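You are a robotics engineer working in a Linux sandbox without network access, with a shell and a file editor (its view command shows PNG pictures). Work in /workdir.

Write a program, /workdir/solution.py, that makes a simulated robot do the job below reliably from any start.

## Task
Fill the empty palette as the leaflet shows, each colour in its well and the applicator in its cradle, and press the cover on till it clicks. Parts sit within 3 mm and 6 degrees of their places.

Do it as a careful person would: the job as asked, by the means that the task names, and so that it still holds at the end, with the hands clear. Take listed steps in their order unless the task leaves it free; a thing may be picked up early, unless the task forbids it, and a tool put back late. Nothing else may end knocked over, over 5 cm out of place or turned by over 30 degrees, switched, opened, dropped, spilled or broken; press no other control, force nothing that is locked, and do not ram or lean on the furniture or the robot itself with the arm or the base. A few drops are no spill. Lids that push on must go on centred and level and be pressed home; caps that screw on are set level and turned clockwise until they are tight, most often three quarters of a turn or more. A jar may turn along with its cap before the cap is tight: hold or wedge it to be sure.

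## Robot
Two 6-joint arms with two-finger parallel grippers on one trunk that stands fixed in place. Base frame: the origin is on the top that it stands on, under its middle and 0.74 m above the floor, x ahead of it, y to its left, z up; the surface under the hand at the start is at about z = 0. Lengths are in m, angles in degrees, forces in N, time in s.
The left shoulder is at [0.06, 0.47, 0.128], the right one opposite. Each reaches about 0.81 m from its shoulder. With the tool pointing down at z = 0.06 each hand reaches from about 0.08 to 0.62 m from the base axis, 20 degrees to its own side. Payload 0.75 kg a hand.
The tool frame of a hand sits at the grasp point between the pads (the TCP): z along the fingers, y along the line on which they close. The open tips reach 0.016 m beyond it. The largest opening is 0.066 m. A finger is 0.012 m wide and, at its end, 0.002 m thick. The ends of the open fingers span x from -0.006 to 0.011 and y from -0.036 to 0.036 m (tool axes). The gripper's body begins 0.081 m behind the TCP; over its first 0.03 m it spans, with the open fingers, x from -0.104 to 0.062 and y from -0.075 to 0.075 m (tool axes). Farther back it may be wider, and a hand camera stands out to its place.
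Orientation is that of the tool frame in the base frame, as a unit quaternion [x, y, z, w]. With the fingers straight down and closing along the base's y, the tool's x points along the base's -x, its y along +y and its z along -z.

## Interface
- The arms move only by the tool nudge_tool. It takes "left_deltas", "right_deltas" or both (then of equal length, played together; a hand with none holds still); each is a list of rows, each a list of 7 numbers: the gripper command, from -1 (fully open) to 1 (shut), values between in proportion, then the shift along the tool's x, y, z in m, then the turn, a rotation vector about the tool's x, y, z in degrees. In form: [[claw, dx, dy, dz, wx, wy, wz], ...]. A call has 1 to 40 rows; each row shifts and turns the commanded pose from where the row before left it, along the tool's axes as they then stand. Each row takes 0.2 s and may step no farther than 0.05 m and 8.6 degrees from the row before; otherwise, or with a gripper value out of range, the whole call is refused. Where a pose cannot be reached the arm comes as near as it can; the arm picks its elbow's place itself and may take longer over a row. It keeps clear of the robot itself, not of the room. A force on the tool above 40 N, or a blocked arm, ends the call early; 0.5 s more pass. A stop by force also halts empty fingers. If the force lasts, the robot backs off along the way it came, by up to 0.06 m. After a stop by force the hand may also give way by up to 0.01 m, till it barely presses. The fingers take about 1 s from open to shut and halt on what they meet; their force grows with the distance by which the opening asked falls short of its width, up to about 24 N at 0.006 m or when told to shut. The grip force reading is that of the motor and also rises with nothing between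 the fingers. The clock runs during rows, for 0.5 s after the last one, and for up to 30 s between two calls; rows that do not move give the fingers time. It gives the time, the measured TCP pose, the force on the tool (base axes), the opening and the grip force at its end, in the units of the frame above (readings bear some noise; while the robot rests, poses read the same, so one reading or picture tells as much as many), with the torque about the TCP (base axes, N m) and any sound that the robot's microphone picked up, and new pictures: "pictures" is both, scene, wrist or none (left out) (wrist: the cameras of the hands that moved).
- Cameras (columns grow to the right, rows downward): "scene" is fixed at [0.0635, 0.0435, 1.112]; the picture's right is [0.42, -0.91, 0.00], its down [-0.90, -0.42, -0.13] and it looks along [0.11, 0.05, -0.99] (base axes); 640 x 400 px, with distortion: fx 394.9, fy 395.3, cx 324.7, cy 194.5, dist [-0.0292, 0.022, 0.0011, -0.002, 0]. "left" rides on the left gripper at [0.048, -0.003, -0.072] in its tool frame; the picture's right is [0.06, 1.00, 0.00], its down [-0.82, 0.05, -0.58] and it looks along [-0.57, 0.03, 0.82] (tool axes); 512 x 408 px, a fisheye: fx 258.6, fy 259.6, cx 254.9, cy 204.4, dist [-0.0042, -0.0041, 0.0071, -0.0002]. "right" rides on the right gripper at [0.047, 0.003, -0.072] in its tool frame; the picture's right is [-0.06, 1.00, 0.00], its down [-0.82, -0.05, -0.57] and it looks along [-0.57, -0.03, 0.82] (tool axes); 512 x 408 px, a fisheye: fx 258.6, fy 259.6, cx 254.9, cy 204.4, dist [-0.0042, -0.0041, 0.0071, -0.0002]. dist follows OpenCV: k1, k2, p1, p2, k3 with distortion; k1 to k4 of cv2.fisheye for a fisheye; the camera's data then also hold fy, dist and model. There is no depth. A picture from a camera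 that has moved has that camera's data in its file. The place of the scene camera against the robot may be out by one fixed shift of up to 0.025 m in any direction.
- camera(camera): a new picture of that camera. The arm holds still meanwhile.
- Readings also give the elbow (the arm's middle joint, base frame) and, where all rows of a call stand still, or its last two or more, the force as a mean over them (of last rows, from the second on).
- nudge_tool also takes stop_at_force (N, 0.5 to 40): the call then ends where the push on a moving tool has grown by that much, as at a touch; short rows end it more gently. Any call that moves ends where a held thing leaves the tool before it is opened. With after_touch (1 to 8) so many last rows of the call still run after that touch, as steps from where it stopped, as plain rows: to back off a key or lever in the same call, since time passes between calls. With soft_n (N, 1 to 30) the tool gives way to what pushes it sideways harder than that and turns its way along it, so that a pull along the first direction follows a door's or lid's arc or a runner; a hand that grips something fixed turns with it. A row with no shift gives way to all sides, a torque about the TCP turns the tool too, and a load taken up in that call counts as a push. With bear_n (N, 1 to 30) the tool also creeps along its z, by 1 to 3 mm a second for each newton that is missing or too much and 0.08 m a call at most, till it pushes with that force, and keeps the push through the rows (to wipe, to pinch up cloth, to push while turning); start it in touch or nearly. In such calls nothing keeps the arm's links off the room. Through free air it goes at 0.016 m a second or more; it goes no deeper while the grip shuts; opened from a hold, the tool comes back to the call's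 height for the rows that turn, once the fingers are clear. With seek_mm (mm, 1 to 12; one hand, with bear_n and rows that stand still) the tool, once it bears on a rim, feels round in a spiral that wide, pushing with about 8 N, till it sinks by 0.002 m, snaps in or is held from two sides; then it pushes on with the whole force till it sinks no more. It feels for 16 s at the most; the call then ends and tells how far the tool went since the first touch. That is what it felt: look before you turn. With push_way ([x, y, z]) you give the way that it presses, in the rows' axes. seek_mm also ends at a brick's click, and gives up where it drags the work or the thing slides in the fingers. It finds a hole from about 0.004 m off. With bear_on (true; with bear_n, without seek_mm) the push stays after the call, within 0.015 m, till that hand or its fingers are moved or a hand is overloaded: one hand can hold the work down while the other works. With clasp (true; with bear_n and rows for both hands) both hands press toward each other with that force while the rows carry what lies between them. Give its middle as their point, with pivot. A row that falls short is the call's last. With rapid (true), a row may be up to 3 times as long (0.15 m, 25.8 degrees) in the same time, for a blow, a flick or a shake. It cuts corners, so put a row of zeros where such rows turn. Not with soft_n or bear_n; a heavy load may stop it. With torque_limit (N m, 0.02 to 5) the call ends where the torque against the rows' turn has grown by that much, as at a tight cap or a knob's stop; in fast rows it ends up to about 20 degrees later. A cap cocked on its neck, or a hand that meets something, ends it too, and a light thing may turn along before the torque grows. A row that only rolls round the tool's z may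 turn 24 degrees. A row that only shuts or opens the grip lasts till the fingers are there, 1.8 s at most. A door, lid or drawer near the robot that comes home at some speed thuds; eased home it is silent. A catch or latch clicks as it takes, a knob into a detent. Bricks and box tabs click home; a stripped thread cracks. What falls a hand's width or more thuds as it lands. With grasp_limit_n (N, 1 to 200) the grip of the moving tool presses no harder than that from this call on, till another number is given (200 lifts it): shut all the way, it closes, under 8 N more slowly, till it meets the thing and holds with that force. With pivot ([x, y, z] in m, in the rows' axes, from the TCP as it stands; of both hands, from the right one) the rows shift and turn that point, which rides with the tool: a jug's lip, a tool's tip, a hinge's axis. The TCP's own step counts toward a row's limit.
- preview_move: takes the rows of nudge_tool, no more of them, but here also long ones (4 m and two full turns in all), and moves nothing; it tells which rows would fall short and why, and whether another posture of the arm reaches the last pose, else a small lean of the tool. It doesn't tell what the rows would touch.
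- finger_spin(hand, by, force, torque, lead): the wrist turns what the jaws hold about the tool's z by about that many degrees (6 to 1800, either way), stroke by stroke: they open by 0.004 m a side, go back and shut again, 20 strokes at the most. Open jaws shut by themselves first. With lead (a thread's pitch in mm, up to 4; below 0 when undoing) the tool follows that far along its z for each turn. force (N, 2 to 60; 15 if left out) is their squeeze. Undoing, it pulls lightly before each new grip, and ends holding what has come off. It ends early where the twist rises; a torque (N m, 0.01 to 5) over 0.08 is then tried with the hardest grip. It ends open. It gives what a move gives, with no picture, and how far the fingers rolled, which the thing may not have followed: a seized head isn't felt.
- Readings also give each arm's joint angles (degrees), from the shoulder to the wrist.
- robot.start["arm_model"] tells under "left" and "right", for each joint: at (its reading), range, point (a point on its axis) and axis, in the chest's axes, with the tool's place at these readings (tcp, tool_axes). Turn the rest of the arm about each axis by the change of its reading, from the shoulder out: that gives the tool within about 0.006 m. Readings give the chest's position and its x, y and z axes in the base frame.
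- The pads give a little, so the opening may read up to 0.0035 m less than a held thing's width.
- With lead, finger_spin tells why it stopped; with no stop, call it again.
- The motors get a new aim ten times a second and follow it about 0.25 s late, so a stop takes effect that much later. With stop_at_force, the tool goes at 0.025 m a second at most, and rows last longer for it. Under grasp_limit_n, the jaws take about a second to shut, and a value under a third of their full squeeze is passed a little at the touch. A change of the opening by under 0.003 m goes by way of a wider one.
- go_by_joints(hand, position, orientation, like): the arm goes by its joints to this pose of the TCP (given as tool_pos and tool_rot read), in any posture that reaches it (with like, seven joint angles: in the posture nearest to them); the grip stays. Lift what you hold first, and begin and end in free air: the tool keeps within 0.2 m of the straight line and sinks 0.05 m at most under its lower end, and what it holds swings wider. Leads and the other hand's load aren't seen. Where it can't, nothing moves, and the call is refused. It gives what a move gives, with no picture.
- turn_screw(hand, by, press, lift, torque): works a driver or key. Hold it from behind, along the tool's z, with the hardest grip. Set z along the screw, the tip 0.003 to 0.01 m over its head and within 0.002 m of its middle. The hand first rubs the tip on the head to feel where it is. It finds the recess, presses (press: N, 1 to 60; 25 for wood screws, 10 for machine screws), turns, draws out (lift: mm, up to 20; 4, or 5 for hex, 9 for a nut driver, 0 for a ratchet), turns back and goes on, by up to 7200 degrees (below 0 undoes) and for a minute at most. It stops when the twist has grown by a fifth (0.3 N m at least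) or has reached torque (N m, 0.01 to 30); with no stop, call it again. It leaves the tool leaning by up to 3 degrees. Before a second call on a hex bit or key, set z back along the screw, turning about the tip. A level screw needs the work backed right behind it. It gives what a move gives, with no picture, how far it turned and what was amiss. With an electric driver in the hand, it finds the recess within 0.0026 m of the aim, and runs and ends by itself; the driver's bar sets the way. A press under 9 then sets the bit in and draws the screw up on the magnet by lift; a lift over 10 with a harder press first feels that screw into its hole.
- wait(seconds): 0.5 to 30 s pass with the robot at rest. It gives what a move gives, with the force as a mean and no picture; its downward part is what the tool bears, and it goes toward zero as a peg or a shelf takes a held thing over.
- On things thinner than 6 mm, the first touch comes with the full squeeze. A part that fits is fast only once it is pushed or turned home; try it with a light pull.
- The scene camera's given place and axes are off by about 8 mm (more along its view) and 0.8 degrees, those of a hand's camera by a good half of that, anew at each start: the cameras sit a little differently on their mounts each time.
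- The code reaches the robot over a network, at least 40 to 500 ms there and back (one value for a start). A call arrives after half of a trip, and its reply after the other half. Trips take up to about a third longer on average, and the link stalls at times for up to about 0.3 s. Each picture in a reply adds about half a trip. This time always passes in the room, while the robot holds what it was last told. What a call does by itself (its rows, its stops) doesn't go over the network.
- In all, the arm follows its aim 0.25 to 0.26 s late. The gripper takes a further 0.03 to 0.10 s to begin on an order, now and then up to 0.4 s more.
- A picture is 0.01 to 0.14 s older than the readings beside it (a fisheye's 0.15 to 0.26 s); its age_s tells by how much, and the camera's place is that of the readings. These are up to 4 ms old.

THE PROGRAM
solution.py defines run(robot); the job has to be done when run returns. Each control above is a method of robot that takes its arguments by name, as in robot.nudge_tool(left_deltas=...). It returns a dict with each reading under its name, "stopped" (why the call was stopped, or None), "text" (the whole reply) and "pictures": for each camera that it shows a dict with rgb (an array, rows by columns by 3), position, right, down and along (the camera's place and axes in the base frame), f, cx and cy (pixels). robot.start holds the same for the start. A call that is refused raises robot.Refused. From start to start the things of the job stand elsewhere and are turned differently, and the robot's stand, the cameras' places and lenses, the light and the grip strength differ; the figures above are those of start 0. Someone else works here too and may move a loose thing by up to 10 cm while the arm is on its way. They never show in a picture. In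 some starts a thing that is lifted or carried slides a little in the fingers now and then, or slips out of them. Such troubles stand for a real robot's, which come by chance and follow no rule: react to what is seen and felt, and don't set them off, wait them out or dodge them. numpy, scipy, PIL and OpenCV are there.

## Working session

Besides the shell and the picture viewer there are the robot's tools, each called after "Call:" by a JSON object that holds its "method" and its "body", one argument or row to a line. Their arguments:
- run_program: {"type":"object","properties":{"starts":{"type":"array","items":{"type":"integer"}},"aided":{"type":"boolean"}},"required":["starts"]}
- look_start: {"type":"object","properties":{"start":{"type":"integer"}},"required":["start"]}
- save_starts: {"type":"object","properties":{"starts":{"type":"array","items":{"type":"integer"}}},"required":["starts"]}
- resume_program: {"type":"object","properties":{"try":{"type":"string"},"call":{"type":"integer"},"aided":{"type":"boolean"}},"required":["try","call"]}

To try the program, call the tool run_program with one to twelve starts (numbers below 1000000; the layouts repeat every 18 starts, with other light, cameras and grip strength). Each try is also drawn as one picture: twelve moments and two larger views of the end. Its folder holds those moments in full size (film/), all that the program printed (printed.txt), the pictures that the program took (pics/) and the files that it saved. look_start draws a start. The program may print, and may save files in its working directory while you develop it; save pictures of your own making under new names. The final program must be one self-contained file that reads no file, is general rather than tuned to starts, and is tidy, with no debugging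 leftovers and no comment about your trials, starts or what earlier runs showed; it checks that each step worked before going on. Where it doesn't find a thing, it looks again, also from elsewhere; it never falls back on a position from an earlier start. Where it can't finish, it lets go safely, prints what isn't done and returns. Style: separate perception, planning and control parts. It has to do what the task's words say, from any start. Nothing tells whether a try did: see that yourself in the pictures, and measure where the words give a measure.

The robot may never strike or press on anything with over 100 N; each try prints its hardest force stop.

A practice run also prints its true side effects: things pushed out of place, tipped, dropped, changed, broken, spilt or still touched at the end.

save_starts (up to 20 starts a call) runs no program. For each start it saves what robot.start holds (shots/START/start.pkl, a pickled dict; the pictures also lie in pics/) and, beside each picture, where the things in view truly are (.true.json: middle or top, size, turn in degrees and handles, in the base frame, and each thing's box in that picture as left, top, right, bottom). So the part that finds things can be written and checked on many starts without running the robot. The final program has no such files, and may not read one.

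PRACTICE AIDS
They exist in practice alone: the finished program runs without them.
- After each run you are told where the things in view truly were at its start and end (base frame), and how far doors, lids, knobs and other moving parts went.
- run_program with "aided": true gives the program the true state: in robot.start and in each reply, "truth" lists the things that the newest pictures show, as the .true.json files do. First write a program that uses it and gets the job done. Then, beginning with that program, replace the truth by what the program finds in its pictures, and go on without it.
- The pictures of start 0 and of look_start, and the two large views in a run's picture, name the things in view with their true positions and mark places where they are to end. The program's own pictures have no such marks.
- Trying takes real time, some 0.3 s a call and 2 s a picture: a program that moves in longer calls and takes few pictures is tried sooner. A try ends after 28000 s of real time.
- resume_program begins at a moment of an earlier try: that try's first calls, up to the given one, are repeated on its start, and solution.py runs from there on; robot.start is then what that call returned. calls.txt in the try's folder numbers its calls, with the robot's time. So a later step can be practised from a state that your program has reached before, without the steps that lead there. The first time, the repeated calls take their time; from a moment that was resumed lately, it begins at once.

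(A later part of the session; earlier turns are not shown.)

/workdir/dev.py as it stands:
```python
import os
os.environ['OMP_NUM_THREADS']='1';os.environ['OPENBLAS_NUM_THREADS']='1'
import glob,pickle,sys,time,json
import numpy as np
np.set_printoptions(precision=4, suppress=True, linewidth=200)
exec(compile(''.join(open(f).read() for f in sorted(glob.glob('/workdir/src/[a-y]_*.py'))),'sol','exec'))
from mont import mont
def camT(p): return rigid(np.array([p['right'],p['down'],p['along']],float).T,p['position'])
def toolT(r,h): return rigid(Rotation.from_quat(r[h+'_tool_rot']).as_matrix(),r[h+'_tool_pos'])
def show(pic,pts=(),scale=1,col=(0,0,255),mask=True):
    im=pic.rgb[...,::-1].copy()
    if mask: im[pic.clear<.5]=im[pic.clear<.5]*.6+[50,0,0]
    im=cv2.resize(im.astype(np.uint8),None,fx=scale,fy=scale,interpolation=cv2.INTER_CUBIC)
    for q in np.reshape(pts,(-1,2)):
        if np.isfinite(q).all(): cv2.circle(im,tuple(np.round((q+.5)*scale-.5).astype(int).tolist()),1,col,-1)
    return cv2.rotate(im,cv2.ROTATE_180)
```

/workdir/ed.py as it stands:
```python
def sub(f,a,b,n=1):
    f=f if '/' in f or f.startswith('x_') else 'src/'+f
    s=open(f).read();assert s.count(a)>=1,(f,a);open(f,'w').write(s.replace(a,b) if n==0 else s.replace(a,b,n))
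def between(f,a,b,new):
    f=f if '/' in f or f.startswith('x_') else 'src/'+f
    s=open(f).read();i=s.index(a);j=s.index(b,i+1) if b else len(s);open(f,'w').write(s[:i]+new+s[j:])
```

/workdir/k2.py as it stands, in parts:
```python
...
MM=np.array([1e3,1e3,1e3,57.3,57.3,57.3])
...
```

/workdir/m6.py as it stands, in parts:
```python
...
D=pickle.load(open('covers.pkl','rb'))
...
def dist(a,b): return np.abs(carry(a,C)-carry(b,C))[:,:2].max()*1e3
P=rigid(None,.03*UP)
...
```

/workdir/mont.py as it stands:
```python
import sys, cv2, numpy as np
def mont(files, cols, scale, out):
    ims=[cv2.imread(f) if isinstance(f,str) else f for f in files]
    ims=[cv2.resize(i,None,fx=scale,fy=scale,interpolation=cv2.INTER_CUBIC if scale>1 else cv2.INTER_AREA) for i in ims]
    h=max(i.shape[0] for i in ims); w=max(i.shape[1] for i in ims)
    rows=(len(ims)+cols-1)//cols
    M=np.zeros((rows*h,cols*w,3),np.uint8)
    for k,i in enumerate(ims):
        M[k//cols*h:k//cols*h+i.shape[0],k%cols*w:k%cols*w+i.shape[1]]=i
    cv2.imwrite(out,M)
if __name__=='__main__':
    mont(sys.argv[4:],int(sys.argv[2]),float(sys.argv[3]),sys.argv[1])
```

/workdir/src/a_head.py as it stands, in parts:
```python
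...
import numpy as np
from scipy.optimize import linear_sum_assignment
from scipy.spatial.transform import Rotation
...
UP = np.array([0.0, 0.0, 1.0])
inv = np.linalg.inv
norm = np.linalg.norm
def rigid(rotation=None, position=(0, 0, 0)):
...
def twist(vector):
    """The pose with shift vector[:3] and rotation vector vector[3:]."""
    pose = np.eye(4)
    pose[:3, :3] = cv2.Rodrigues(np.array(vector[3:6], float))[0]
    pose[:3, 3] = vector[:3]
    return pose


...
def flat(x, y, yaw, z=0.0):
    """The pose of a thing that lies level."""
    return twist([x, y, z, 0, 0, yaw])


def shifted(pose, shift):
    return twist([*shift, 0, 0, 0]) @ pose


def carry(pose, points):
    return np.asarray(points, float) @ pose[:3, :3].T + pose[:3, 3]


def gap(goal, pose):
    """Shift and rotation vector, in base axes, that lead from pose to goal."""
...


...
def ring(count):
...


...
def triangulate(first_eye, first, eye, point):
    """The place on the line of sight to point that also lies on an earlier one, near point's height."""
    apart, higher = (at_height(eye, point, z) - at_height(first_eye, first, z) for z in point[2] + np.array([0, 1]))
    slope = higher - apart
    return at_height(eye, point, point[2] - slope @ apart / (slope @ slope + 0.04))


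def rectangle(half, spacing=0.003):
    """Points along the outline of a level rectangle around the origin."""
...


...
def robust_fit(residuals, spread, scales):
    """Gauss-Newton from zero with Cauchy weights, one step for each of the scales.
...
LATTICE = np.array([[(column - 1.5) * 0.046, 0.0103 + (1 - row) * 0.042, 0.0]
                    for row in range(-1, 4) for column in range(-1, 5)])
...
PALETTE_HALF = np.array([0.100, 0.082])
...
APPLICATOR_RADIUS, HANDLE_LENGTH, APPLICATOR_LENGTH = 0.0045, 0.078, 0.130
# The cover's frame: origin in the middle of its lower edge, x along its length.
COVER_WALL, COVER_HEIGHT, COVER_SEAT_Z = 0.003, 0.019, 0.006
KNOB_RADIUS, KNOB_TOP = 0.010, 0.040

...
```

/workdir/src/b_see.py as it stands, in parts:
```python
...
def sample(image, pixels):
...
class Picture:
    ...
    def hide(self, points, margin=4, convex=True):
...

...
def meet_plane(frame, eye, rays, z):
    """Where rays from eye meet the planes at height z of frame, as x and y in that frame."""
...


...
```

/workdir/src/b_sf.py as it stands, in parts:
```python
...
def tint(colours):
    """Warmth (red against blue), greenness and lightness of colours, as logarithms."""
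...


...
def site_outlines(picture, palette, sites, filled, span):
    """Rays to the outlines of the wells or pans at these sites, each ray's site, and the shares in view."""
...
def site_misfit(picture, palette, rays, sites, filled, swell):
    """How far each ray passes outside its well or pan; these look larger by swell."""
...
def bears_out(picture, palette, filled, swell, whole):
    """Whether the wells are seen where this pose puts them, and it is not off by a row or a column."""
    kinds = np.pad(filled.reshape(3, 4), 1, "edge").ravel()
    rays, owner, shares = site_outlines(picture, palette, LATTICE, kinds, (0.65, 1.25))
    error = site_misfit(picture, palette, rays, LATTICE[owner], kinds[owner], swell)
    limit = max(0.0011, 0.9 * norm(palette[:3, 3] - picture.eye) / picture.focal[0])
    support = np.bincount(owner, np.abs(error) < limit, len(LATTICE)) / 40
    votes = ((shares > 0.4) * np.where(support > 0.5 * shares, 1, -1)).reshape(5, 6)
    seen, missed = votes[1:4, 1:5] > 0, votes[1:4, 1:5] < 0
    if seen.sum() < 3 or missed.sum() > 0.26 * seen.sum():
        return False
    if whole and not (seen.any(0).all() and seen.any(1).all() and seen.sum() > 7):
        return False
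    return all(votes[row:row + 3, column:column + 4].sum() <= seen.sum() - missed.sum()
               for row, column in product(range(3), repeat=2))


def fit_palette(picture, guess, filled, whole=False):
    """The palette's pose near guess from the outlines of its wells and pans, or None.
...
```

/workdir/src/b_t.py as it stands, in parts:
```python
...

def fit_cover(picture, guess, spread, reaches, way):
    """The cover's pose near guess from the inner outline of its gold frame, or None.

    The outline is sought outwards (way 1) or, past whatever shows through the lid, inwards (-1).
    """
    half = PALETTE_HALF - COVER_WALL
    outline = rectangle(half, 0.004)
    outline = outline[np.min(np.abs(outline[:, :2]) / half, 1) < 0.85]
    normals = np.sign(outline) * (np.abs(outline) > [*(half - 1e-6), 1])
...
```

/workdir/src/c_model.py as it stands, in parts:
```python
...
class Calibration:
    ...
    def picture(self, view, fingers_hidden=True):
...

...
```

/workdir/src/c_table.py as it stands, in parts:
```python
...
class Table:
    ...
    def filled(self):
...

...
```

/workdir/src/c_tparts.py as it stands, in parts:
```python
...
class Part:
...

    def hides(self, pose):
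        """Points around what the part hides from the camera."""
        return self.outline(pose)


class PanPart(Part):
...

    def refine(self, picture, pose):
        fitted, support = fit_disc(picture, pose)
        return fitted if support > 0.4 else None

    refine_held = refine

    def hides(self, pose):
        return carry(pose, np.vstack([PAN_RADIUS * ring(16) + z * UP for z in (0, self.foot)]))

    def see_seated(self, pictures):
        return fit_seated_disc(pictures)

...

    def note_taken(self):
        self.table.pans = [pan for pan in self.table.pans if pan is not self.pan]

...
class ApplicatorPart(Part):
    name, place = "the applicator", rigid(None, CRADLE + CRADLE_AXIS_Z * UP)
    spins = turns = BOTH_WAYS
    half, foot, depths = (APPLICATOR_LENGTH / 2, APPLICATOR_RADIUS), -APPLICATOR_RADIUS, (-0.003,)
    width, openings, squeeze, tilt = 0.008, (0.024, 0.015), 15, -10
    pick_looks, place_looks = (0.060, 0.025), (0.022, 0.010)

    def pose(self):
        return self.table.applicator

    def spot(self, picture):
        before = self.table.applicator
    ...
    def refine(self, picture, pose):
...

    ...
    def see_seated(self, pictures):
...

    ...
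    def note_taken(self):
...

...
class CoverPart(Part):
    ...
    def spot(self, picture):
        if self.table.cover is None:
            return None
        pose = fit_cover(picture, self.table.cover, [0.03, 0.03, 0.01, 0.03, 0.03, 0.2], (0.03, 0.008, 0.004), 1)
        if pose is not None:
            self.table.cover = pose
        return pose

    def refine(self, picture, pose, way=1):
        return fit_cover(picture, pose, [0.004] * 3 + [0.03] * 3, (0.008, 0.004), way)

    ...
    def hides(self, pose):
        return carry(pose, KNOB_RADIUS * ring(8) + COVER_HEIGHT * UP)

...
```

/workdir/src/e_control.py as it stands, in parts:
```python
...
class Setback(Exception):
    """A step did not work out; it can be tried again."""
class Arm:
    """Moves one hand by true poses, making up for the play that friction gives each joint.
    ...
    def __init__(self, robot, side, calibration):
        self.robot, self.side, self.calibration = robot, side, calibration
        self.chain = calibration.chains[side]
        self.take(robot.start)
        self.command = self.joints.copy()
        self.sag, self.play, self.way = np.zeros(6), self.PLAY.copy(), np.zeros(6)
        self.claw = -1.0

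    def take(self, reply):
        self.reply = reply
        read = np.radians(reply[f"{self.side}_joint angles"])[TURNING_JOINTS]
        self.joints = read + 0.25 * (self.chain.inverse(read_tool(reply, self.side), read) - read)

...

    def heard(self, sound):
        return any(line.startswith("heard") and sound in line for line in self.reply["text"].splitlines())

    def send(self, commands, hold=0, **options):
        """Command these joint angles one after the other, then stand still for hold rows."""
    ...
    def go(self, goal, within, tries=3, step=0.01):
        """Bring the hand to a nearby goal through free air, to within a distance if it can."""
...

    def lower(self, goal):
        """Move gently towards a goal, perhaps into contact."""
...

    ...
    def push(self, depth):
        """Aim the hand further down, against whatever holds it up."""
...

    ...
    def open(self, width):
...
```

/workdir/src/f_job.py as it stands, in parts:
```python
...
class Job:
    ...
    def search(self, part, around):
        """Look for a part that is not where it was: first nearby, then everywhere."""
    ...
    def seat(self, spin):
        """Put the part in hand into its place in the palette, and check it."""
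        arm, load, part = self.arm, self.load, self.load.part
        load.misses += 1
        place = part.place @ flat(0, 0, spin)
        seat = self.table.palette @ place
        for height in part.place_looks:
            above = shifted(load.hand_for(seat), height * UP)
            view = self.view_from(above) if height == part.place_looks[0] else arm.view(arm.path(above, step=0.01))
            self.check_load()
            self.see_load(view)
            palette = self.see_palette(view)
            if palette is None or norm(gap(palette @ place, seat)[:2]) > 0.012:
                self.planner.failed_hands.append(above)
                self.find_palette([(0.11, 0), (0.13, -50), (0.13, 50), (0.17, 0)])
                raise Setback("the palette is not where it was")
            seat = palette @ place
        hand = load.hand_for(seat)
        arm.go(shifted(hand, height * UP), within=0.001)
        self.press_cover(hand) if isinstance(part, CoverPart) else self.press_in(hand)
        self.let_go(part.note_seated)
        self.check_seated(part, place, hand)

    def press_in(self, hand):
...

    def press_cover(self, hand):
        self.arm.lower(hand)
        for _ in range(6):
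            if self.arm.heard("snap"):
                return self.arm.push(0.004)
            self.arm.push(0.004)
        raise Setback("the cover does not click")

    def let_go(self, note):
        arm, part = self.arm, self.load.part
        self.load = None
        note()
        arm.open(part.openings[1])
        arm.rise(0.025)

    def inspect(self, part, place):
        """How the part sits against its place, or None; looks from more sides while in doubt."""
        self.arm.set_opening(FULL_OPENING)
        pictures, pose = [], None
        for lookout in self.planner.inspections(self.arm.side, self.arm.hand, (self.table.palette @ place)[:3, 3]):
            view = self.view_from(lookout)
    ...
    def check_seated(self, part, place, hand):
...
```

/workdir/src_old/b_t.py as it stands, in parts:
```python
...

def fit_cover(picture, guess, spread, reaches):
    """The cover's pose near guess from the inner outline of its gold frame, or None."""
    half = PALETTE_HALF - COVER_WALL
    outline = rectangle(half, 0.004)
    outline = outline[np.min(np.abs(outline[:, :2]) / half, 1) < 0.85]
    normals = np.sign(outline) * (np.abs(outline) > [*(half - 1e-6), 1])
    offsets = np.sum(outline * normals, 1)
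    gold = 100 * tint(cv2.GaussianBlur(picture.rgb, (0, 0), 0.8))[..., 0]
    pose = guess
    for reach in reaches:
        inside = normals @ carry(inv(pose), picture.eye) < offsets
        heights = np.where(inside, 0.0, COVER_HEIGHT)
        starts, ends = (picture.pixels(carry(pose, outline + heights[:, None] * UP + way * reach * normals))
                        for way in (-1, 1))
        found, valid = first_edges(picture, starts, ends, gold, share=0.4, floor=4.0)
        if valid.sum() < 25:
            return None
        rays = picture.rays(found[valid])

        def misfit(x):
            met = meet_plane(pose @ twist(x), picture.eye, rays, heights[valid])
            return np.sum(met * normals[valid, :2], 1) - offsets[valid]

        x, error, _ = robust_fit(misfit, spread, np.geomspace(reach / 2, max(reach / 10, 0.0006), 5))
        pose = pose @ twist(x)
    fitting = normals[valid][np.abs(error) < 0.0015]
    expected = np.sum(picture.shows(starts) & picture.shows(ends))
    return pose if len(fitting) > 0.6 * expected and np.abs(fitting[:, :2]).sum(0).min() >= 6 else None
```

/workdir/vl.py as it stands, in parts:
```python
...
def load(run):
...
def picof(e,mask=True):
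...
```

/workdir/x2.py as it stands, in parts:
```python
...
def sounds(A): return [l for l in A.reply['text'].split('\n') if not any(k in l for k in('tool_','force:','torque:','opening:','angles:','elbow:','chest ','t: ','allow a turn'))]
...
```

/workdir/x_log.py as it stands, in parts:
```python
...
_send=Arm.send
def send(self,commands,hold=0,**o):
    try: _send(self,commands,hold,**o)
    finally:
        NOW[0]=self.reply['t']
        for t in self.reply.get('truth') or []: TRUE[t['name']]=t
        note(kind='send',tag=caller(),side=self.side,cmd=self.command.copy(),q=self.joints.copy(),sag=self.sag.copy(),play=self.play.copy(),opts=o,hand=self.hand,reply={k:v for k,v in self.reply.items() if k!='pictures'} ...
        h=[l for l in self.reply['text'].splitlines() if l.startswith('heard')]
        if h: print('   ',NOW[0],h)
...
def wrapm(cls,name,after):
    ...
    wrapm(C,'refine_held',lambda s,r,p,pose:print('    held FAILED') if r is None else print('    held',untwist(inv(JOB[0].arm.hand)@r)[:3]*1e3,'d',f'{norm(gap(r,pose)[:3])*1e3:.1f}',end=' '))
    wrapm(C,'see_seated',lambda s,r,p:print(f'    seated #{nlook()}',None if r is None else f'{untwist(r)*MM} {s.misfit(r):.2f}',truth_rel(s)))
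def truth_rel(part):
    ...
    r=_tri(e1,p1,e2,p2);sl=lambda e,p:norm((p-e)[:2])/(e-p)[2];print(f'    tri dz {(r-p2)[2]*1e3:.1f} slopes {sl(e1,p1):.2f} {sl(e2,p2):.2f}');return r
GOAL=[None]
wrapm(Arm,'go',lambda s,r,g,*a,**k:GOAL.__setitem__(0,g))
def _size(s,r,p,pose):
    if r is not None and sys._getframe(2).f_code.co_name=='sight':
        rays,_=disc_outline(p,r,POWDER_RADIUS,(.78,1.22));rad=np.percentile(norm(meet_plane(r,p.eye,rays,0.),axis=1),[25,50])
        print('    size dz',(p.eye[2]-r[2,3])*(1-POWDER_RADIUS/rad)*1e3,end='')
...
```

```bash
cd /workdir; cat > m9.py <<'E'
from m6 import *
from scipy.ndimage import gaussian_filter1d
FRAME_HEIGHT=.017
def fit2(picture, guess, spread, reaches,k=.2,sg=.2,piv=.03,floor=3):
    half = PALETTE_HALF - COVER_WALL
    outline = rectangle(half, 0.004)
    outline = outline[np.min(np.abs(outline[:, :2]) / half, 1) < 0.85]
    normals = np.sign(outline) * (np.abs(outline) > [*(half - 1e-6), 1])
    offsets = np.sum(outline * normals, 1)
    warmth = tint(picture.rgb)[..., 0]
    pose = guess;P=rigid(None,piv*UP);Pi=inv(P)
    for reach in reaches:
        heights = FRAME_HEIGHT * (normals @ carry(inv(pose), picture.eye) > offsets)
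        inner = outline + heights[:, None] * UP
        outer = outline + (FRAME_HEIGHT - heights[:, None]) * UP + COVER_WALL * normals
        slides = np.linspace(-reach, reach, 61)[:, None] * normals[:, None]
        pixels = picture.pixels(carry(pose, np.stack([inner, outer])[:, :, None] + slides))
        rise, fall = gaussian_filter1d(sample(warmth, pixels), max(sg,0.001/reach)*30, order=1, mode="nearest")*30/reach*.1
        shows = picture.shows(pixels)
        if reach>.0035: 
            score = np.where(shows.all(0),np.minimum(rise, -fall) + k * (rise - fall),0)
            seen = shows.all(0)[:, 15:-15].all(1)
        else: score=rise;seen=shows[0].all(1)
        best = score.argmax(1)
        valid = seen & (score.max(1) > floor) & (best > 0) & (best < 60)
        if valid.sum() < 25: return None
        rays = picture.rays(pixels[0, valid, best[valid]])
        def misfit(x):
            met = meet_plane(pose @P@ twist(x)@Pi, picture.eye, rays, heights[valid])
            return np.sum(met * normals[valid, :2], 1) - offsets[valid]
        x, error, _ = robust_fit(misfit, spread, np.geomspace(reach / 2, max(reach / 10, 0.0005), 5))
        pose = pose @P@ twist(x)@Pi
    fitting = normals[valid][np.abs(error) < 0.0012]
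    return pose if len(fitting) > 0.6 * seen.sum() and np.abs(fitting[:, :2]).sum(0).min() >= 6 else None
if __name__=='__main__':
  R=(.012,.006,.003)
  ref=[fit2(p,h@g,sp,R,sg=.1,floor=1) for s,n,p,h,g in S]
  print([(s,n,None if r is None else (carry(inv(h)@r,.03*UP)*1e3).round(1).tolist()) for (s,n,p,h,g),r in zip(S,ref)])
  for kw in eval(sys.argv[1]):
    rng=np.random.default_rng(0);E=[];kw=dict(kw);R=kw.pop('R',(.012,.006,.003));spr=kw.pop('sp',sp)
    for (s,n,p,h,g),r in zip(S,ref):
        if r is None: continue
        for k in range(8):
            f=fit2(p,r@P@twist(rng.normal(size=6)*[.0015,.0015,.002,.025,.025,.015])@inv(P),spr,R,**kw)
            E.append(np.nan if f is None else dist(f,r))
    E=np.array(E);print(kw,R,'none',np.isnan(E).mean().round(2),'>1',np.mean(E>1).round(2),'>2',np.mean(E>2).round(2),'med',np.nanmedian(E).round(2))
E
python m9.py "[dict(sg=.1,floor=1),dict(sg=.2,floor=.5),dict(sg=.1,floor=1,k=.5),dict(sg=.1,floor=1,k=.05),dict(sg=.15,floor=1,R=(.016,.008,.003)),dict(sg=.1,floor=1,R=(.012,.006,.003,.003)),dict(sg=.1,floor=1,sp=[.004]*3+[.03]*3,piv=0)]"
```

```text
[(2, 99, [0.0, -0.2, 7.1]), (2, 100, [0.0, -0.4, 7.1]), (4, 94, [-1.7, 1.1, 13.9]), (4, 95, [-2.1, 0.1, 13.1]), (5, 93, [-1.0, -0.3, 10.3]), (5, 94, [-2.4, 0.6, 10.1]), (5, 95, [-0.5, 0.2, 8.0]), (5, 96, [-1.3, 0.9, 7.9]), (6, 96, [-0.0, -0.4, 10.6]), (6, 97, [0.4, -0.7, 11.1]), (6, 98, [-0.4, -0.2, 10.5]), (6, 99, [-0.3, -0.5, 11.0]), (7, 104, [-2.3, -0.2, 8.9]), (7, 105, [-1.4, -0.5, 9.6]), (7, 106, [-2.0, -0.2, 8.7]), (7, 107, [-2.3, -0.3, 9.1]), (8, 94, [-0.6, -1.0, 7.5]), (8, 96, [-0.1, 1.2, 8.0]), (8, 97, [-0.5, -0.5, 7.7]), (8, 98, [-0.9, -1.0, 8.1]), (8, 99, [-1.1, -2.0, 8.0]), (8, 104, [1.4, -0.1, 11.1]), (8, 105, [0.8, 0.4, 11.0])]
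{'sg': 0.1, 'floor': 1} (0.012, 0.006, 0.003) none 0.0 >1 0.06 >2 0.04 med 0.12
{'sg': 0.2, 'floor': 0.5} (0.012, 0.006, 0.003) none 0.0 >1 0.05 >2 0.05 med 0.16
{'sg': 0.1, 'floor': 1, 'k': 0.5} (0.012, 0.006, 0.003) none 0.0 >1 0.05 >2 0.04 med 0.15
{'sg': 0.1, 'floor': 1, 'k': 0.05} (0.012, 0.006, 0.003) none 0.0 >1 0.09 >2 0.04 med 0.15
{'sg': 0.15, 'floor': 1} (0.016, 0.008, 0.003) none 0.0 >1 0.05 >2 0.04 med 0.21
{'sg': 0.1, 'floor': 1} (0.012, 0.006, 0.003, 0.003) none 0.0 >1 0.07 >2 0.04 med 0.2
{'sg': 0.1, 'floor': 1, 'piv': 0} (0.012, 0.006, 0.003) none 0.0 >1 0.1 >2 0.07 med 0.18
```

```bash
cd /workdir; cat > /tmp/e.py <<'E'
from ed import *
s=open('src/b_t.py').read()
i=s.index('def fit_cover')
open('src/b_t.py','w').write(s[:i]+'''def fit_cover(picture, guess, spread, reaches):
    """The cover's pose near guess, or None. Its gold frame is a band that is warmer than both its sides.

    spread tells how far it may have shifted and turned about its knob, reaches how far to search.
    """
    half, knob = PALETTE_HALF - COVER_WALL, rigid(None, KNOB_MIDDLE * UP)
    outline = rectangle(half, 0.004)
    outline = outline[np.min(np.abs(outline[:, :2]) / half, 1) < 0.85]
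    normals = np.sign(outline) * (np.abs(outline) > [*(half - 1e-6), 1])
    offsets = np.sum(outline * normals, 1)
    warmth, pose = tint(picture.rgb)[..., 0], guess
    for reach in reaches:
        heights = FRAME_HEIGHT * (normals @ carry(inv(pose), picture.eye) > offsets)
        inner = outline + heights[:, None] * UP
        outer = outline + (FRAME_HEIGHT - heights[:, None]) * UP + COVER_WALL * normals
        slides = np.linspace(-reach, reach, 61)[:, None] * normals[:, None]
        pixels = picture.pixels(carry(pose, np.stack([inner, outer])[:, :, None] + slides))
        blur = 30 * max(0.1, 0.001 / reach)
        rise, fall = blur * gaussian_filter1d(sample(warmth, pixels), blur, order=1, mode="nearest")
        shows = picture.shows(pixels).all(0)
        score = shows * (np.minimum(rise, -fall) + 0.3 * (rise - fall))
        seen, best = shows[:, 15:-15].all(1), score.argmax(1)
        valid = seen & (score.max(1) > 0.015) & (0 < best) & (best < 60)
        if valid.sum() < 25:
            return None
        rays = picture.rays(pixels[0, valid, best[valid]])

        def misfit(x):
            met = meet_plane(pose @ knob @ twist(x) @ inv(knob), picture.eye, rays, heights[valid])
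            return np.sum(met * normals[valid, :2], 1) - offsets[valid]

        x, error, _ = robust_fit(misfit, spread, np.geomspace(reach / 2, max(reach / 10, 0.0005), 5))
        pose = pose @ knob @ twist(x) @ inv(knob)
    fitting = normals[valid][np.abs(error) < 0.0015]
    return pose if len(fitting) > 0.6 * seen.sum() and np.abs(fitting[:, :2]).sum(0).min() >= 6 else None
''')
sub('a_head.py','COVER_WALL, COVER_HEIGHT, COVER_SEAT_Z = 0.003, 0.019, 0.006\nKNOB_RADIUS, KNOB_TOP = 0.010, 0.040','COVER_WALL, FRAME_HEIGHT, COVER_HEIGHT, COVER_SEAT_Z = 0.003, 0.017, 0.019, 0.005\nKNOB_RADIUS, KNOB_MIDDLE, KNOB_TOP = 0.010, 0.030, 0.040')
sub('a_head.py','from scipy.optimize','from scipy.ndimage import gaussian_filter1d\nfrom scipy.optimize')
sub('a_head.py','slope @ slope + 0.04','slope @ slope + 0.15')
E
cat ed.py; PYTHONPATH=. python /tmp/e.py; grep -n fit_cover src/*.py
cat > m10.py <<'E'
from m9 import *
R=(.012,.006,.003);spr=[.001]*3+[.05]*3
ref=[fit2(p,h@g,sp,R,sg=.1,floor=1) for s,n,p,h,g in S]
new=[fit_cover(p,h@g,spr,R) for s,n,p,h,g in S]
print([None if b is None else round(dist(a,b),1) for a,b in zip(ref,new)])
print([None if r is None else (carry(inv(h)@r,.03*UP)*1e3).round(1).tolist() for (s,n,p,h,g),r in zip(S,new)])
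rng=np.random.default_rng(0);E=[]
for (s,n,p,h,g),r in zip(S,new):
    for k in range(8):
        f=fit_cover(p,r@P@twist(rng.normal(size=6)*[.0015,.0015,.002,.025,.025,.015])@inv(P),spr,R);E.append(np.nan if f is None else dist(f,r))
E=np.array(E);print('none',np.isnan(E).mean().round(2),'>1',np.mean(E>1).round(2),'>2',np.mean(E>2).round(2),'med',np.nanmedian(E).round(2))
np.set_printoptions(precision=1)
for s,K in D.items():
    for e in K:
        if e['closed'] or not e['tag'].startswith('sight'): continue
        t=[t for t in e['truth'] if t['name']=='clear palette cover'][0];g=flat(*t['centre'][:2],np.radians(t['yaw']),t['foot_top_z'][0]);p=picof(e)
        r=fit_cover(p,g,[0.004]*3+[0.03]*3,(0.008,0.004));E=[]
        for k in range(10):
            f=fit_cover(p,g@twist(rng.normal(size=6)*[.01,.01,.002,.0,.0,.06]),[0.03, 0.03, 0.01, 0.03, 0.03, 0.2], (0.03, 0.012, 0.004));E.append(np.nan if f is None or r is None else dist(f,r))
        print(s,e['n'],None if r is None else gap(r,g)*[1e3,1e3,1e3,57,57,57],np.array(E))
E
python m10.py
```

```text
def sub(f,a,b,n=1):
    f=f if '/' in f or f.startswith('x_') else 'src/'+f
    s=open(f).read();assert s.count(a)>=1,(f,a);open(f,'w').write(s.replace(a,b) if n==0 else s.replace(a,b,n))
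def between(f,a,b,new):
    f=f if '/' in f or f.startswith('x_') else 'src/'+f
    s=open(f).read();i=s.index(a);j=s.index(b,i+1) if b else len(s);open(f,'w').write(s[:i]+new+s[j:])
src/b_t.py:42:def fit_cover(picture, guess, spread, reaches):
src/c_tparts.py:144:        pose = fit_cover(picture, self.table.cover, [0.03, 0.03, 0.01, 0.03, 0.03, 0.2], (0.03, 0.008, 0.004), 1)
src/c_tparts.py:150:        return fit_cover(picture, pose, [0.004] * 3 + [0.03] * 3, (0.008, 0.004), way)
src/c_tparts.py:159:        return fit_cover(pictures[-1], np.eye(4), [0.004] * 3 + [0.03] * 3, (0.006, 0.003), -1)
[np.float64(0.6), np.float64(0.7), np.float64(2.1), np.float64(1.2), np.float64(0.5), np.float64(1.7), np.float64(1.4), np.float64(1.2), np.float64(2.0), np.float64(2.6), np.float64(1.0), np.float64(2.1), np.float64(2.0), np.float64(1.5), np.float64(0.6), np.float64(1.0), np.float64(1.1), np.float64(0.7), np.float64(0.4), np.float64(0.8), np.float64(1.4), np.float64(0.5), np.float64(0.2)]
[[-0.3, -0.4, 6.9], [-0.4, -0.5, 6.6], [-0.3, -0.1, 13.0], [-1.3, -0.7, 12.7], [-0.4, -0.3, 10.7], [-1.6, 0.9, 10.2], [-0.1, -0.1, 8.2], [-0.7, 1.1, 7.7], [-2.0, -0.7, 10.2], [-2.1, -0.5, 10.1], [-1.2, -0.7, 10.6], [-2.1, -0.3, 10.2], [-2.2, -2.0, 10.5], [-2.4, -1.3, 9.8], [-2.0, -0.6, 9.1], [-2.7, -1.1, 9.7], [-0.4, 0.1, 7.4], [-0.4, 0.6, 7.5], [-0.5, -0.1, 7.4], [-0.8, -0.3, 7.9], [-0.9, -0.4, 7.8], [1.4, -0.6, 10.9], [0.9, -0.0, 10.7]]
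none 0.0 >1 0.21 >2 0.04 med 0.5
2 97 [-0.1  1.8  0.6  0.6  0.7  0. ] [0.1 0.  0.  0.  0.  0.  0.  0.1 0.  0. ]
2 98 [ 0.4  2.4  0.4  0.2  0.2 -0.2] [0. 0. 0. 0. 0. 0. 0. 0. 0. 0.]
4 92 [ 0.6  0.4  1.3  0.6  0.4 -0.2] [0. 0. 0. 0. 0. 0. 0. 0. 0. 0.]
4 93 [ 0.6  0.4  0.4  0.4  0.6 -0.1] [0.1 0.  0.  0.1 0.1 0.1 0.1 0.  0.  0. ]
5 91 [-0.6 -3.5 -3.   2.7  0.8  0.1] [0.1 0.1 0.1 0.1 0.1 0.1 0.1 0.1 0.1 0.1]
5 92 [-1.5 -2.3 -0.3  0.4  0.2 -0.4] [0.  0.  0.1 0.  0.1 0.1 0.1 0.1 0.  0.1]
6 94 [-1.1 -2.8  2.6  0.2 -0.2  0.2] [0.1 0.1 0.  0.  0.  0.  0.  0.  0.  0. ]
6 95 [ 0.1 -2.4  1.4  0.2 -0.1  0.1] [0.  0.  0.  0.  0.  0.  0.1 0.  0.1 0.1]
7 102 [ 2.  -0.   1.4  0.   0.3 -0.2] [0.  0.  0.  0.  0.  0.  0.1 0.  0.  0. ]
7 103 [ 2.8  0.7 -0.1  0.2  0.1  0.1] [0.  0.1 0.1 0.  0.  0.  0.  0.  0.1 0. ]
8 92 [-4.6 -2.5  1.8  0.5  0.  -1. ] [0.1 0.1 0.1 0.1 0.  0.1 0.1 0.1 0.1 0.1]
8 93 [-3.5 -1.9  1.   0.4  0.  -1.2] [0.1 0.  0.  0.1 0.  0.  0.1 0.  0.  0. ]
8 101 [-3.   1.3  0.5  0.4 -0.6 -1.4] [0.2 0.3 0.3 0.3 0.2 0.3 0.2 0.3 0.2 0.3]
8 102 [-3.2  0.7  1.7  0.2 -0.2 -1.4] [0.6 0.4 0.3 0.2 0.3 0.3 0.4 1.2 0.2 0.2]
8 103 [-3.5  0.6  0.8  0.7 -0.4 -1.4] [0.1 0.  0.  0.  0.  0.  0.  0.  0.  0. ]
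```

```bash
cd /workdir; cat > /tmp/e.py <<'E'
from ed import *
sub('b_t.py','''        shows = picture.shows(pixels).all(0)
        score = shows * (np.minimum(rise, -fall) + 0.3 * (rise - fall))
''','''        shows = picture.shows(pixels).all(0)
        score = shows * (rise if reach == reaches[-1] else np.minimum(rise, -fall) + 0.3 * (rise - fall))
''')
sub('b_t.py','''reaches how far to search.
''','''reaches how far to search in
    each pass. The last pass goes by the band's inner edge alone, which is the sharper one.
''')
between('c_tparts.py','        pose = fit_cover(picture, self.table.cover','        if pose is not None:','''        pose = fit_cover(picture, self.table.cover, [0.03, 0.03, 0.01, 0.03, 0.03, 0.2], (0.03, 0.012, 0.004))
''')
between('c_tparts.py','    def refine(self, picture, pose, way=1):','    def hides(self, pose):\n        return carry(pose, KNOB','''    def refine(self, picture, pose):
        return fit_cover(picture, pose, [0.004] * 3 + [0.03] * 3, (0.008, 0.003))

    def refine_held(self, picture, pose):
        return fit_cover(picture, pose, [0.001] * 3 + [0.05] * 3, (0.012, 0.006, 0.003))

''')
between('c_tparts.py','    def see_seated(self, pictures):\n        return fit_cover','    def note_taken(self):\n        self.table.cover','')
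sub('c_tparts.py','-APPLICATOR_RADIUS, (-0.003,)','-APPLICATOR_RADIUS, (-0.004,)')
E
PYTHONPATH=. python /tmp/e.py; python m10.py | head -3 | cut -c1-900; cat src/b_u.py; cat runs/016_start8/calls.txt | sed -n '1,3p;230,233p'
```

```text
[np.float64(0.1), np.float64(0.2), np.float64(2.1), np.float64(0.7), np.float64(0.1), np.float64(0.5), np.float64(0.2), np.float64(0.4), np.float64(0.3), np.float64(0.5), np.float64(0.2), np.float64(0.2), np.float64(2.5), np.float64(0.2), np.float64(0.1), np.float64(0.2), np.float64(0.9), np.float64(0.3), np.float64(0.4), np.float64(0.6), np.float64(1.1), np.float64(0.0), np.float64(0.3)]
[[0.1, 0.0, 7.2], [0.0, -0.1, 7.2], [-0.2, -0.1, 13.2], [-1.5, -0.5, 12.9], [-1.0, -0.2, 10.2], [-2.1, 0.2, 10.3], [-0.4, 0.1, 8.0], [-1.1, 0.4, 8.0], [-0.4, -0.5, 10.4], [-0.2, -0.7, 10.7], [-0.6, -0.3, 10.4], [-0.5, -0.5, 10.8], [-2.2, -2.9, 11.5], [-1.6, -0.7, 9.4], [-1.8, -0.2, 8.8], [-2.5, -0.4, 9.1], [-0.4, 0.0, 7.7], [-0.2, 0.9, 7.9], [-0.5, -0.0, 7.8], [-0.7, -0.3, 8.2], [-0.9, -0.7, 8.2], [1.4, -0.1, 11.1], [1.0, 0.0, 11.1]]
none 0.01 >1 0.14 >2 0.02 med 0.47

# ----------------------------------------------------------------------------------------------
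# Perception: the table as a whole, and the leaflet
# ----------------------------------------------------------------------------------------------

class TableMap:
    """The warmth of the table top, pieced together from pictures."""
    STEP, FRAME, HALF = 0.002, flat(0.34, 0, 0, 0.006), (0.40, 0.60)

    def __init__(self, pictures):
        total, weights = 0.0, 1e-3
        for picture in pictures:
            image, valid, points = picture.chart(self.FRAME, self.HALF, self.STEP)
            weight = valid / norm(points - picture.eye, axis=2) ** 6
            total, weights = total + weight * (tint(image)[..., 0] - picture.cast[0]), weights + weight
        self.warmth = np.where(weights > 1, total / weights, np.nan).astype(np.float32)

    def match(self, half, yaws, contrast, allowed, sides=(1, 1, 1, 1)):
        """The pose of the rectangle that is most surely cooler inside than out, or None.

        sides weighs its edges at +x, -x, +y and -y; allowed tells where its middle may be.
        """
        x, y = np.meshgrid(*[np.arange(-0.62, 0.62, self.STEP)] * 2)
        grid = np.stack([x, y, 0 * x], -1)
        reach = np.round(np.array(half) / self.STEP).astype(int)
        best, best_score = None, 0.4
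        for yaw in np.radians(yaws):
            points = carry(self.FRAME @ flat(0, 0, yaw), grid)
            cells = (points[..., :2] - self.FRAME[:2, 3] + self.HALF) / self.STEP
            turned = cv2.remap(self.warmth, cells.astype(np.float32), None, cv2.INTER_LINEAR, borderValue=np.nan)
            score = 0.0
            for weight, (axis, way) in zip(sides, ((1, 1), (1, -1), (0, 1), (0, -1))):
                rise = np.nan_to_num(np.roll(turned, -2 * way, axis) - np.roll(turned, 2 * way, axis))
                size = (1, 2 * reach[1] + 1) if axis else (2 * reach[0] + 1, 1)
                edge = cv2.blur(np.tanh(rise / contrast), size)
                score = score + weight / sum(sides) * np.roll(edge, -way * reach[1 - axis], axis)
            score = score * allowed(points)
            place = np.unravel_index(score.argmax(), score.shape)
            if score[place] > best_score:
                best, best_score = flat(*points[place][:2], yaw), score[place]
        return best

    def pan_tray(self):
        return self.match(PAN_TRAY_HALF, np.arange(-45, 45, 2), 0.1, lambda p: p[..., 1] > 0)

    def cover_tray(self):
        return self.match(COVER_TRAY_HALF, np.arange(0, 180, 3), 0.2, lambda p: p[..., 1] < -0.1)

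    def cover(self, palette):
        return self.match(PALETTE_HALF - 0.007, np.arange(0, 180, 3), 0.4,
                          lambda p: norm(p - palette[:3, 3], axis=2) > 0.12)

    def leaflet(self):
        """The leaflet's pose: the origin in the middle of its front edge, x pointing behind it."""
        depth = 0.012
        pose = self.match((depth, LEAFLET_HALF), np.arange(-20, 20.1, 1), 0.15,
                          lambda p: p[..., 0] > 0.45, (0, 4, 1, 1))
        return None if pose is None else pose @ flat(-depth, 0, 0)


def read_leaflet(picture, leaflet):
    """The shade for each well, from the leaflet's drawing of the palette from above, or None."""
    step, rise = 0.0005, unit(np.array([LEAFLET_LEAN, 0, 1]))
    face = leaflet @ rigid(np.c_[[0, -1, 0], rise, np.cross([0, -1, 0], rise)])
    drawing = face @ rigid(None, DRAWING_MIDDLE)
    image, valid, points = picture.chart(drawing, (0.06, 0.05), step)
    rings = roundness(image, valid, DRAWING_SCALE * PAN_RADIUS / step)
    shifts = np.array(list(product(np.arange(-0.009, 0.009, step), repeat=2)))
    dots = DRAWING_SCALE * WELLS[:, :2] + shifts[:, None]
    scores = sample(rings, (dots + (0.06, 0.05)) / step)
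    best = scores.sum(1).argmax()
    drawing = drawing @ flat(*shifts[best], 0)
    colours = picture.colours(carry(drawing, DRAWING_SCALE * (WELLS[:, None] + 0.006 * ring(8))))
    deck = in_view(picture.colours(carry(drawing, DRAWING_SCALE * BETWEEN_WELLS)))
    if np.isnan(colours).any() or np.median(scores[best]) < 0.01:
        return None
    looks = (tint(np.median(colours, 1)) - tint(np.median(deck, 0))) * PRINT_GAIN + PRINT_OFFSET
    costs = np.array([shade_costs(np.r_[look, 0.05], blur=1.5) for look in looks])
    wells, shades = linear_sum_assignment(costs)
    return [list(SHADES)[shade] for shade in shades] if costs[wells, shades].max() < 8 else None
1 2.3 s nudge_tool
2 6.0 s nudge_tool
3 8.6 s nudge_tool
230 635.3 s nudge_tool
231 637.0 s nudge_tool
232 641.1 s nudge_tool
233 642.9 s nudge_tool
```

```bash
cd /workdir; grep -h "heard" runs/01[1-6]*/printed.txt | sed 's/^ *[0-9.]* //' | sort | uniq -c; cat > m11.py <<'E'
from dev import *
from vl import picof
D=pickle.load(open('covers.pkl','rb'))
e=[e for e in D[8] if e['n']==94][0];p=picof(e);p.hide(carry(e['hand']@e['in_hand'],KNOB_RADIUS*ring(8)+COVER_HEIGHT*UP),3)
g=flat(*e['state'][:3]);filled=np.ones(12,bool)
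_b=bears_out
def bears_out(picture,palette,filled,swell,whole):
    kinds = np.pad(filled.reshape(3, 4), 1, "edge").ravel()
    rays, owner, shares = site_outlines(picture, palette, LATTICE, kinds, (0.65, 1.25))
    error = site_misfit(picture, palette, rays, LATTICE[owner], kinds[owner], swell)
    support = np.bincount(owner, np.abs(error) < .0011, len(LATTICE)) / 40
    print(gap(palette,g),swell);print(shares.reshape(5,6)[1:4,1:5],support.reshape(5,6)[1:4,1:5],sep='\n');return _b(picture,palette,filled,swell,whole)
import dev;dev.bears_out=bears_out
print(fit_palette(p,g,filled) is not None)
print([t for t in e['truth'] if t['name']=='empty palette'],e['state'][:3])
E
python m11.py
```

```text
      7 ['heard: snap']
[-0.0007  0.0004  0.0001  0.0026 -0.0087 -0.003 ] [0. 0.]
[[0.5   0.    0.825 0.   ]
 [1.    0.7   0.175 0.5  ]
 [1.    1.    1.    1.   ]]
[[0.225 0.    0.325 0.   ]
 [0.925 0.7   0.15  0.375]
 [1.    1.    1.    1.   ]]
False
[{'name': 'empty palette', 'centre': [0.31, -0.058, 0.009], 'size': [0.2, 0.164, 0.017], 'yaw': 19.0, 'tilt': 0, 'foot_top_z': [0.0, 0.017]}] [ 0.3092 -0.057   0.3156]
```

```bash
cd /workdir; cat > /tmp/e.py <<'E'
from ed import *
sub('c_tparts.py','return carry(pose, KNOB_RADIUS * ring(8) + COVER_HEIGHT * UP)','return carry(pose, np.vstack([KNOB_RADIUS * ring(12) + z * UP for z in (COVER_HEIGHT, KNOB_TOP)]))')
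sub('b_sf.py','missed.sum() > 0.26 * seen.sum()','missed.sum() > 0.3 * seen.sum()')
sub('e_control.py','''        self.take(robot.start)
''','''        self.sounds = []
        self.take(robot.start)
''')
sub('e_control.py','''        self.reply = reply
''','''        self.reply = reply
        self.sounds += [line for line in reply.get("text", "").splitlines() if line.startswith("heard")]
''')
between('e_control.py','    def heard(self, sound):','    def send(','''    def heard(self, sound):
        return any(sound in line for line in self.sounds)

''')
sub('f_job.py','''        self.press_cover(hand) if isinstance(part, CoverPart) else self.press_in(hand)
        self.let_go(part.note_seated)
        self.check_seated(part, place, hand)
''','''        if isinstance(part, CoverPart):
            self.press_cover(hand)
            self.let_go(part.note_seated)
        else:
            self.press_in(hand)
            self.let_go(part.note_seated)
            self.check_seated(part, place, hand)
''')
between('f_job.py','    def press_cover(self, hand):','    def let_go(','''    def press_cover(self, hand):
        """Land the cover squarely on the palette, then press it until it clicks."""
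        arm = self.arm
        arm.sounds.clear()
        for _ in range(4):
            arm.lower(hand)
            error = gap(hand, arm.hand)
            if arm.heard("snap") or norm(error[:2]) + PALETTE_HALF[1] * abs(error[5]) < 0.0024:
                break
            arm.go(shifted(hand, 0.012 * UP), within=0.001)
        else:
            raise Setback("the cover does not land squarely")
        for _ in range(5):
            if not arm.heard("snap"):
                arm.push(0.004)
        if not arm.heard("snap"):
            raise Setback("the cover does not click")
        arm.push(0.003)

''')
sub('x_log.py',"    wrapm(C,'see_seated'","    if C is not CoverPart: wrapm(C,'see_seated'")
between('x_log.py','def _size(','_close=','')
sub('x_log.py',"GOAL=[None]","""_low=Arm.lower
def low(self,g):
    _low(self,g)
    if sys._getframe(1).f_code.co_name=='press_cover': print('    landed',gap(self.hand,g)*MM)
Arm.lower=low
GOAL=[None]""")
E
PYTHONPATH=. python /tmp/e.py; python build.py x_log.py; python m11.py | tail -2 | head -1
```

```text
True
```

Call:
{"method": "run_program", "body": {
  "starts": [0,1,3,9,10,11],
  "aided": true
}}

```text
start 0: the simulator could not run this start; take another

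start 1: the simulator could not run this start; take another

start 3: the simulator could not run this start; take another

start 9: the simulator could not run this start; take another

start 10: the simulator could not run this start; take another

start 11: the simulator could not run this start; take another
```

```bash
cd /workdir; python -c "import solution; print('imports')"; ls runs | tail -8; df -h /workdir /tmp | cat; free -m; du -sh runs; ps aux --sort=-%mem | head -5 | cut -c1-200
```

```text
imports
016_start7
016_start8
017_start0
017_start1
017_start10
017_start11
017_start3
017_start9
Filesystem      Size  Used Avail Use% Mounted on
/dev/vda        252G  2.8G   79G   4% /
/dev/vda        252G  2.8G   79G   4% /
               total        used        free      shared  buff/cache   available
Mem:            3984         367        3267          13         576        3617
Swap:              0           0           0
1.1G	runs
USER       PID %CPU %MEM    VSZ   RSS TTY      STAT START   TIME COMMAND
root         1  0.5  0.3  65696 13196 ?        S<Ll 12:20   0:17 /process_api --firecracker-init --addr 0.0.0.0:2024 --max-ws-buffer-size 32768 --block-local-connections --log-vsock-port 5002 --contro
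agent      896  0.0  0.1   5764  4684 ?        Ss   12:21   0:00 bash /dev/fd/3
agent     2042  0.0  0.1   7112  4192 ?        R    13:08   0:00 ps aux --sort=-%mem
```

Call:
{"method": "run_program", "body": {
  "starts": [9],
  "aided": true
}}

```text
start 9: the program ran to its end; ended at 652 s after 259 calls; force stops 0; side effects: none; picture: runs/018_start9/film.png
truly, at the start (base frame, m): empty palette middle [0.368, -0.053, 0.009], turned -17.0 degrees; cream eyeshadow pan middle [0.124, -0.026, 0.007], turned 61.0 degrees; yellow eyeshadow pan middle [0.567, 0.174, 0.007], turned 96.0 degrees; orange eyeshadow pan middle [0.535, 0.25, 0.007], turned 176.0 degrees; red eyeshadow pan middle [0.589, 0.263, 0.007], turned 22.0 degrees; pink eyeshadow pan middle [0.317, 0.353, 0.007], turned 45.0 degrees; purple eyeshadow pan middle [0.307, 0.416, 0.007], turned -126.0 degrees; blue eyeshadow pan middle [0.268, 0.161, 0.011], turned -148.0 degrees; teal eyeshadow pan middle [0.378, 0.386, 0.007], turned -159.0 degrees; green eyeshadow pan middle [0.206, -0.077, 0.007], turned 10.0 degrees; brown eyeshadow pan middle [0.116, 0.247, 0.007], turned -146.0 degrees; grey eyeshadow pan middle [0.174, 0.194, 0.007], turned 173.0 degrees; black eyeshadow pan middle [0.155, 0.075, 0.007], turned -140.0 degrees; double-ended applicator middle [0.124, -0.199, 0.005], turned -119.0 degrees; clear palette cover middle [0.392, -0.301, 0.024], turned -92.0 degrees; white eyeshadow pan middle [0.317, 0.164, 0.011], turned 90.0 degrees
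truly, at the end (base frame, m): empty palette middle [0.366, -0.052, 0.009], turned -17.0 degrees; cream eyeshadow pan middle [0.316, 0.019, 0.014], turned -32.0 degrees; yellow eyeshadow pan middle [0.36, 0.006, 0.014], turned 49.0 degrees; orange eyeshadow pan middle [0.404, -0.008, 0.014], turned 114.0 degrees; red eyeshadow pan middle [0.449, -0.022, 0.014], turned -41.0 degrees; pink eyeshadow pan middle [0.304, -0.022, 0.014], turned 74.0 degrees; purple eyeshadow pan middle [0.347, -0.034, 0.014], turned -53.0 degrees; blue eyeshadow pan middle [0.392, -0.049, 0.014], turned -29.0 degrees; teal eyeshadow pan middle [0.435, -0.062, 0.014], turned -40.0 degrees; green eyeshadow pan middle [0.292, -0.062, 0.014], turned 38.0 degrees; brown eyeshadow pan middle [0.336, -0.075, 0.014], turned 18.0 degrees; grey eyeshadow pan middle [0.379, -0.088, 0.014], turned -39.0 degrees; black eyeshadow pan middle [0.423, -0.102, 0.014], turned 171.0 degrees; double-ended applicator middle [0.348, -0.113, 0.017], turned 163.0 degrees; clear palette cover middle [0.366, -0.052, 0.025], turned -17.0 degrees; palette cover tray middle [0.364, -0.3, 0.005], turned -92.0 degrees
                                                                                                                                                                                                                                                                                                                                                                                                                                                                                                                                                                                                                                                                                                                                                                                                                                                                                                                                                                                                                                                                                                                                                                                                                                                             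                                                                                                                                                                                                                                                                                                                                                                                                                                                                                                                                                                                                                                                                                                                                                                                                                                                                                                                                                                                                                                                                                                                                                                                                                                                                       
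SETBACKS
END t 651.6 cpu 42.533917484999996 looks 89 sends 251
```

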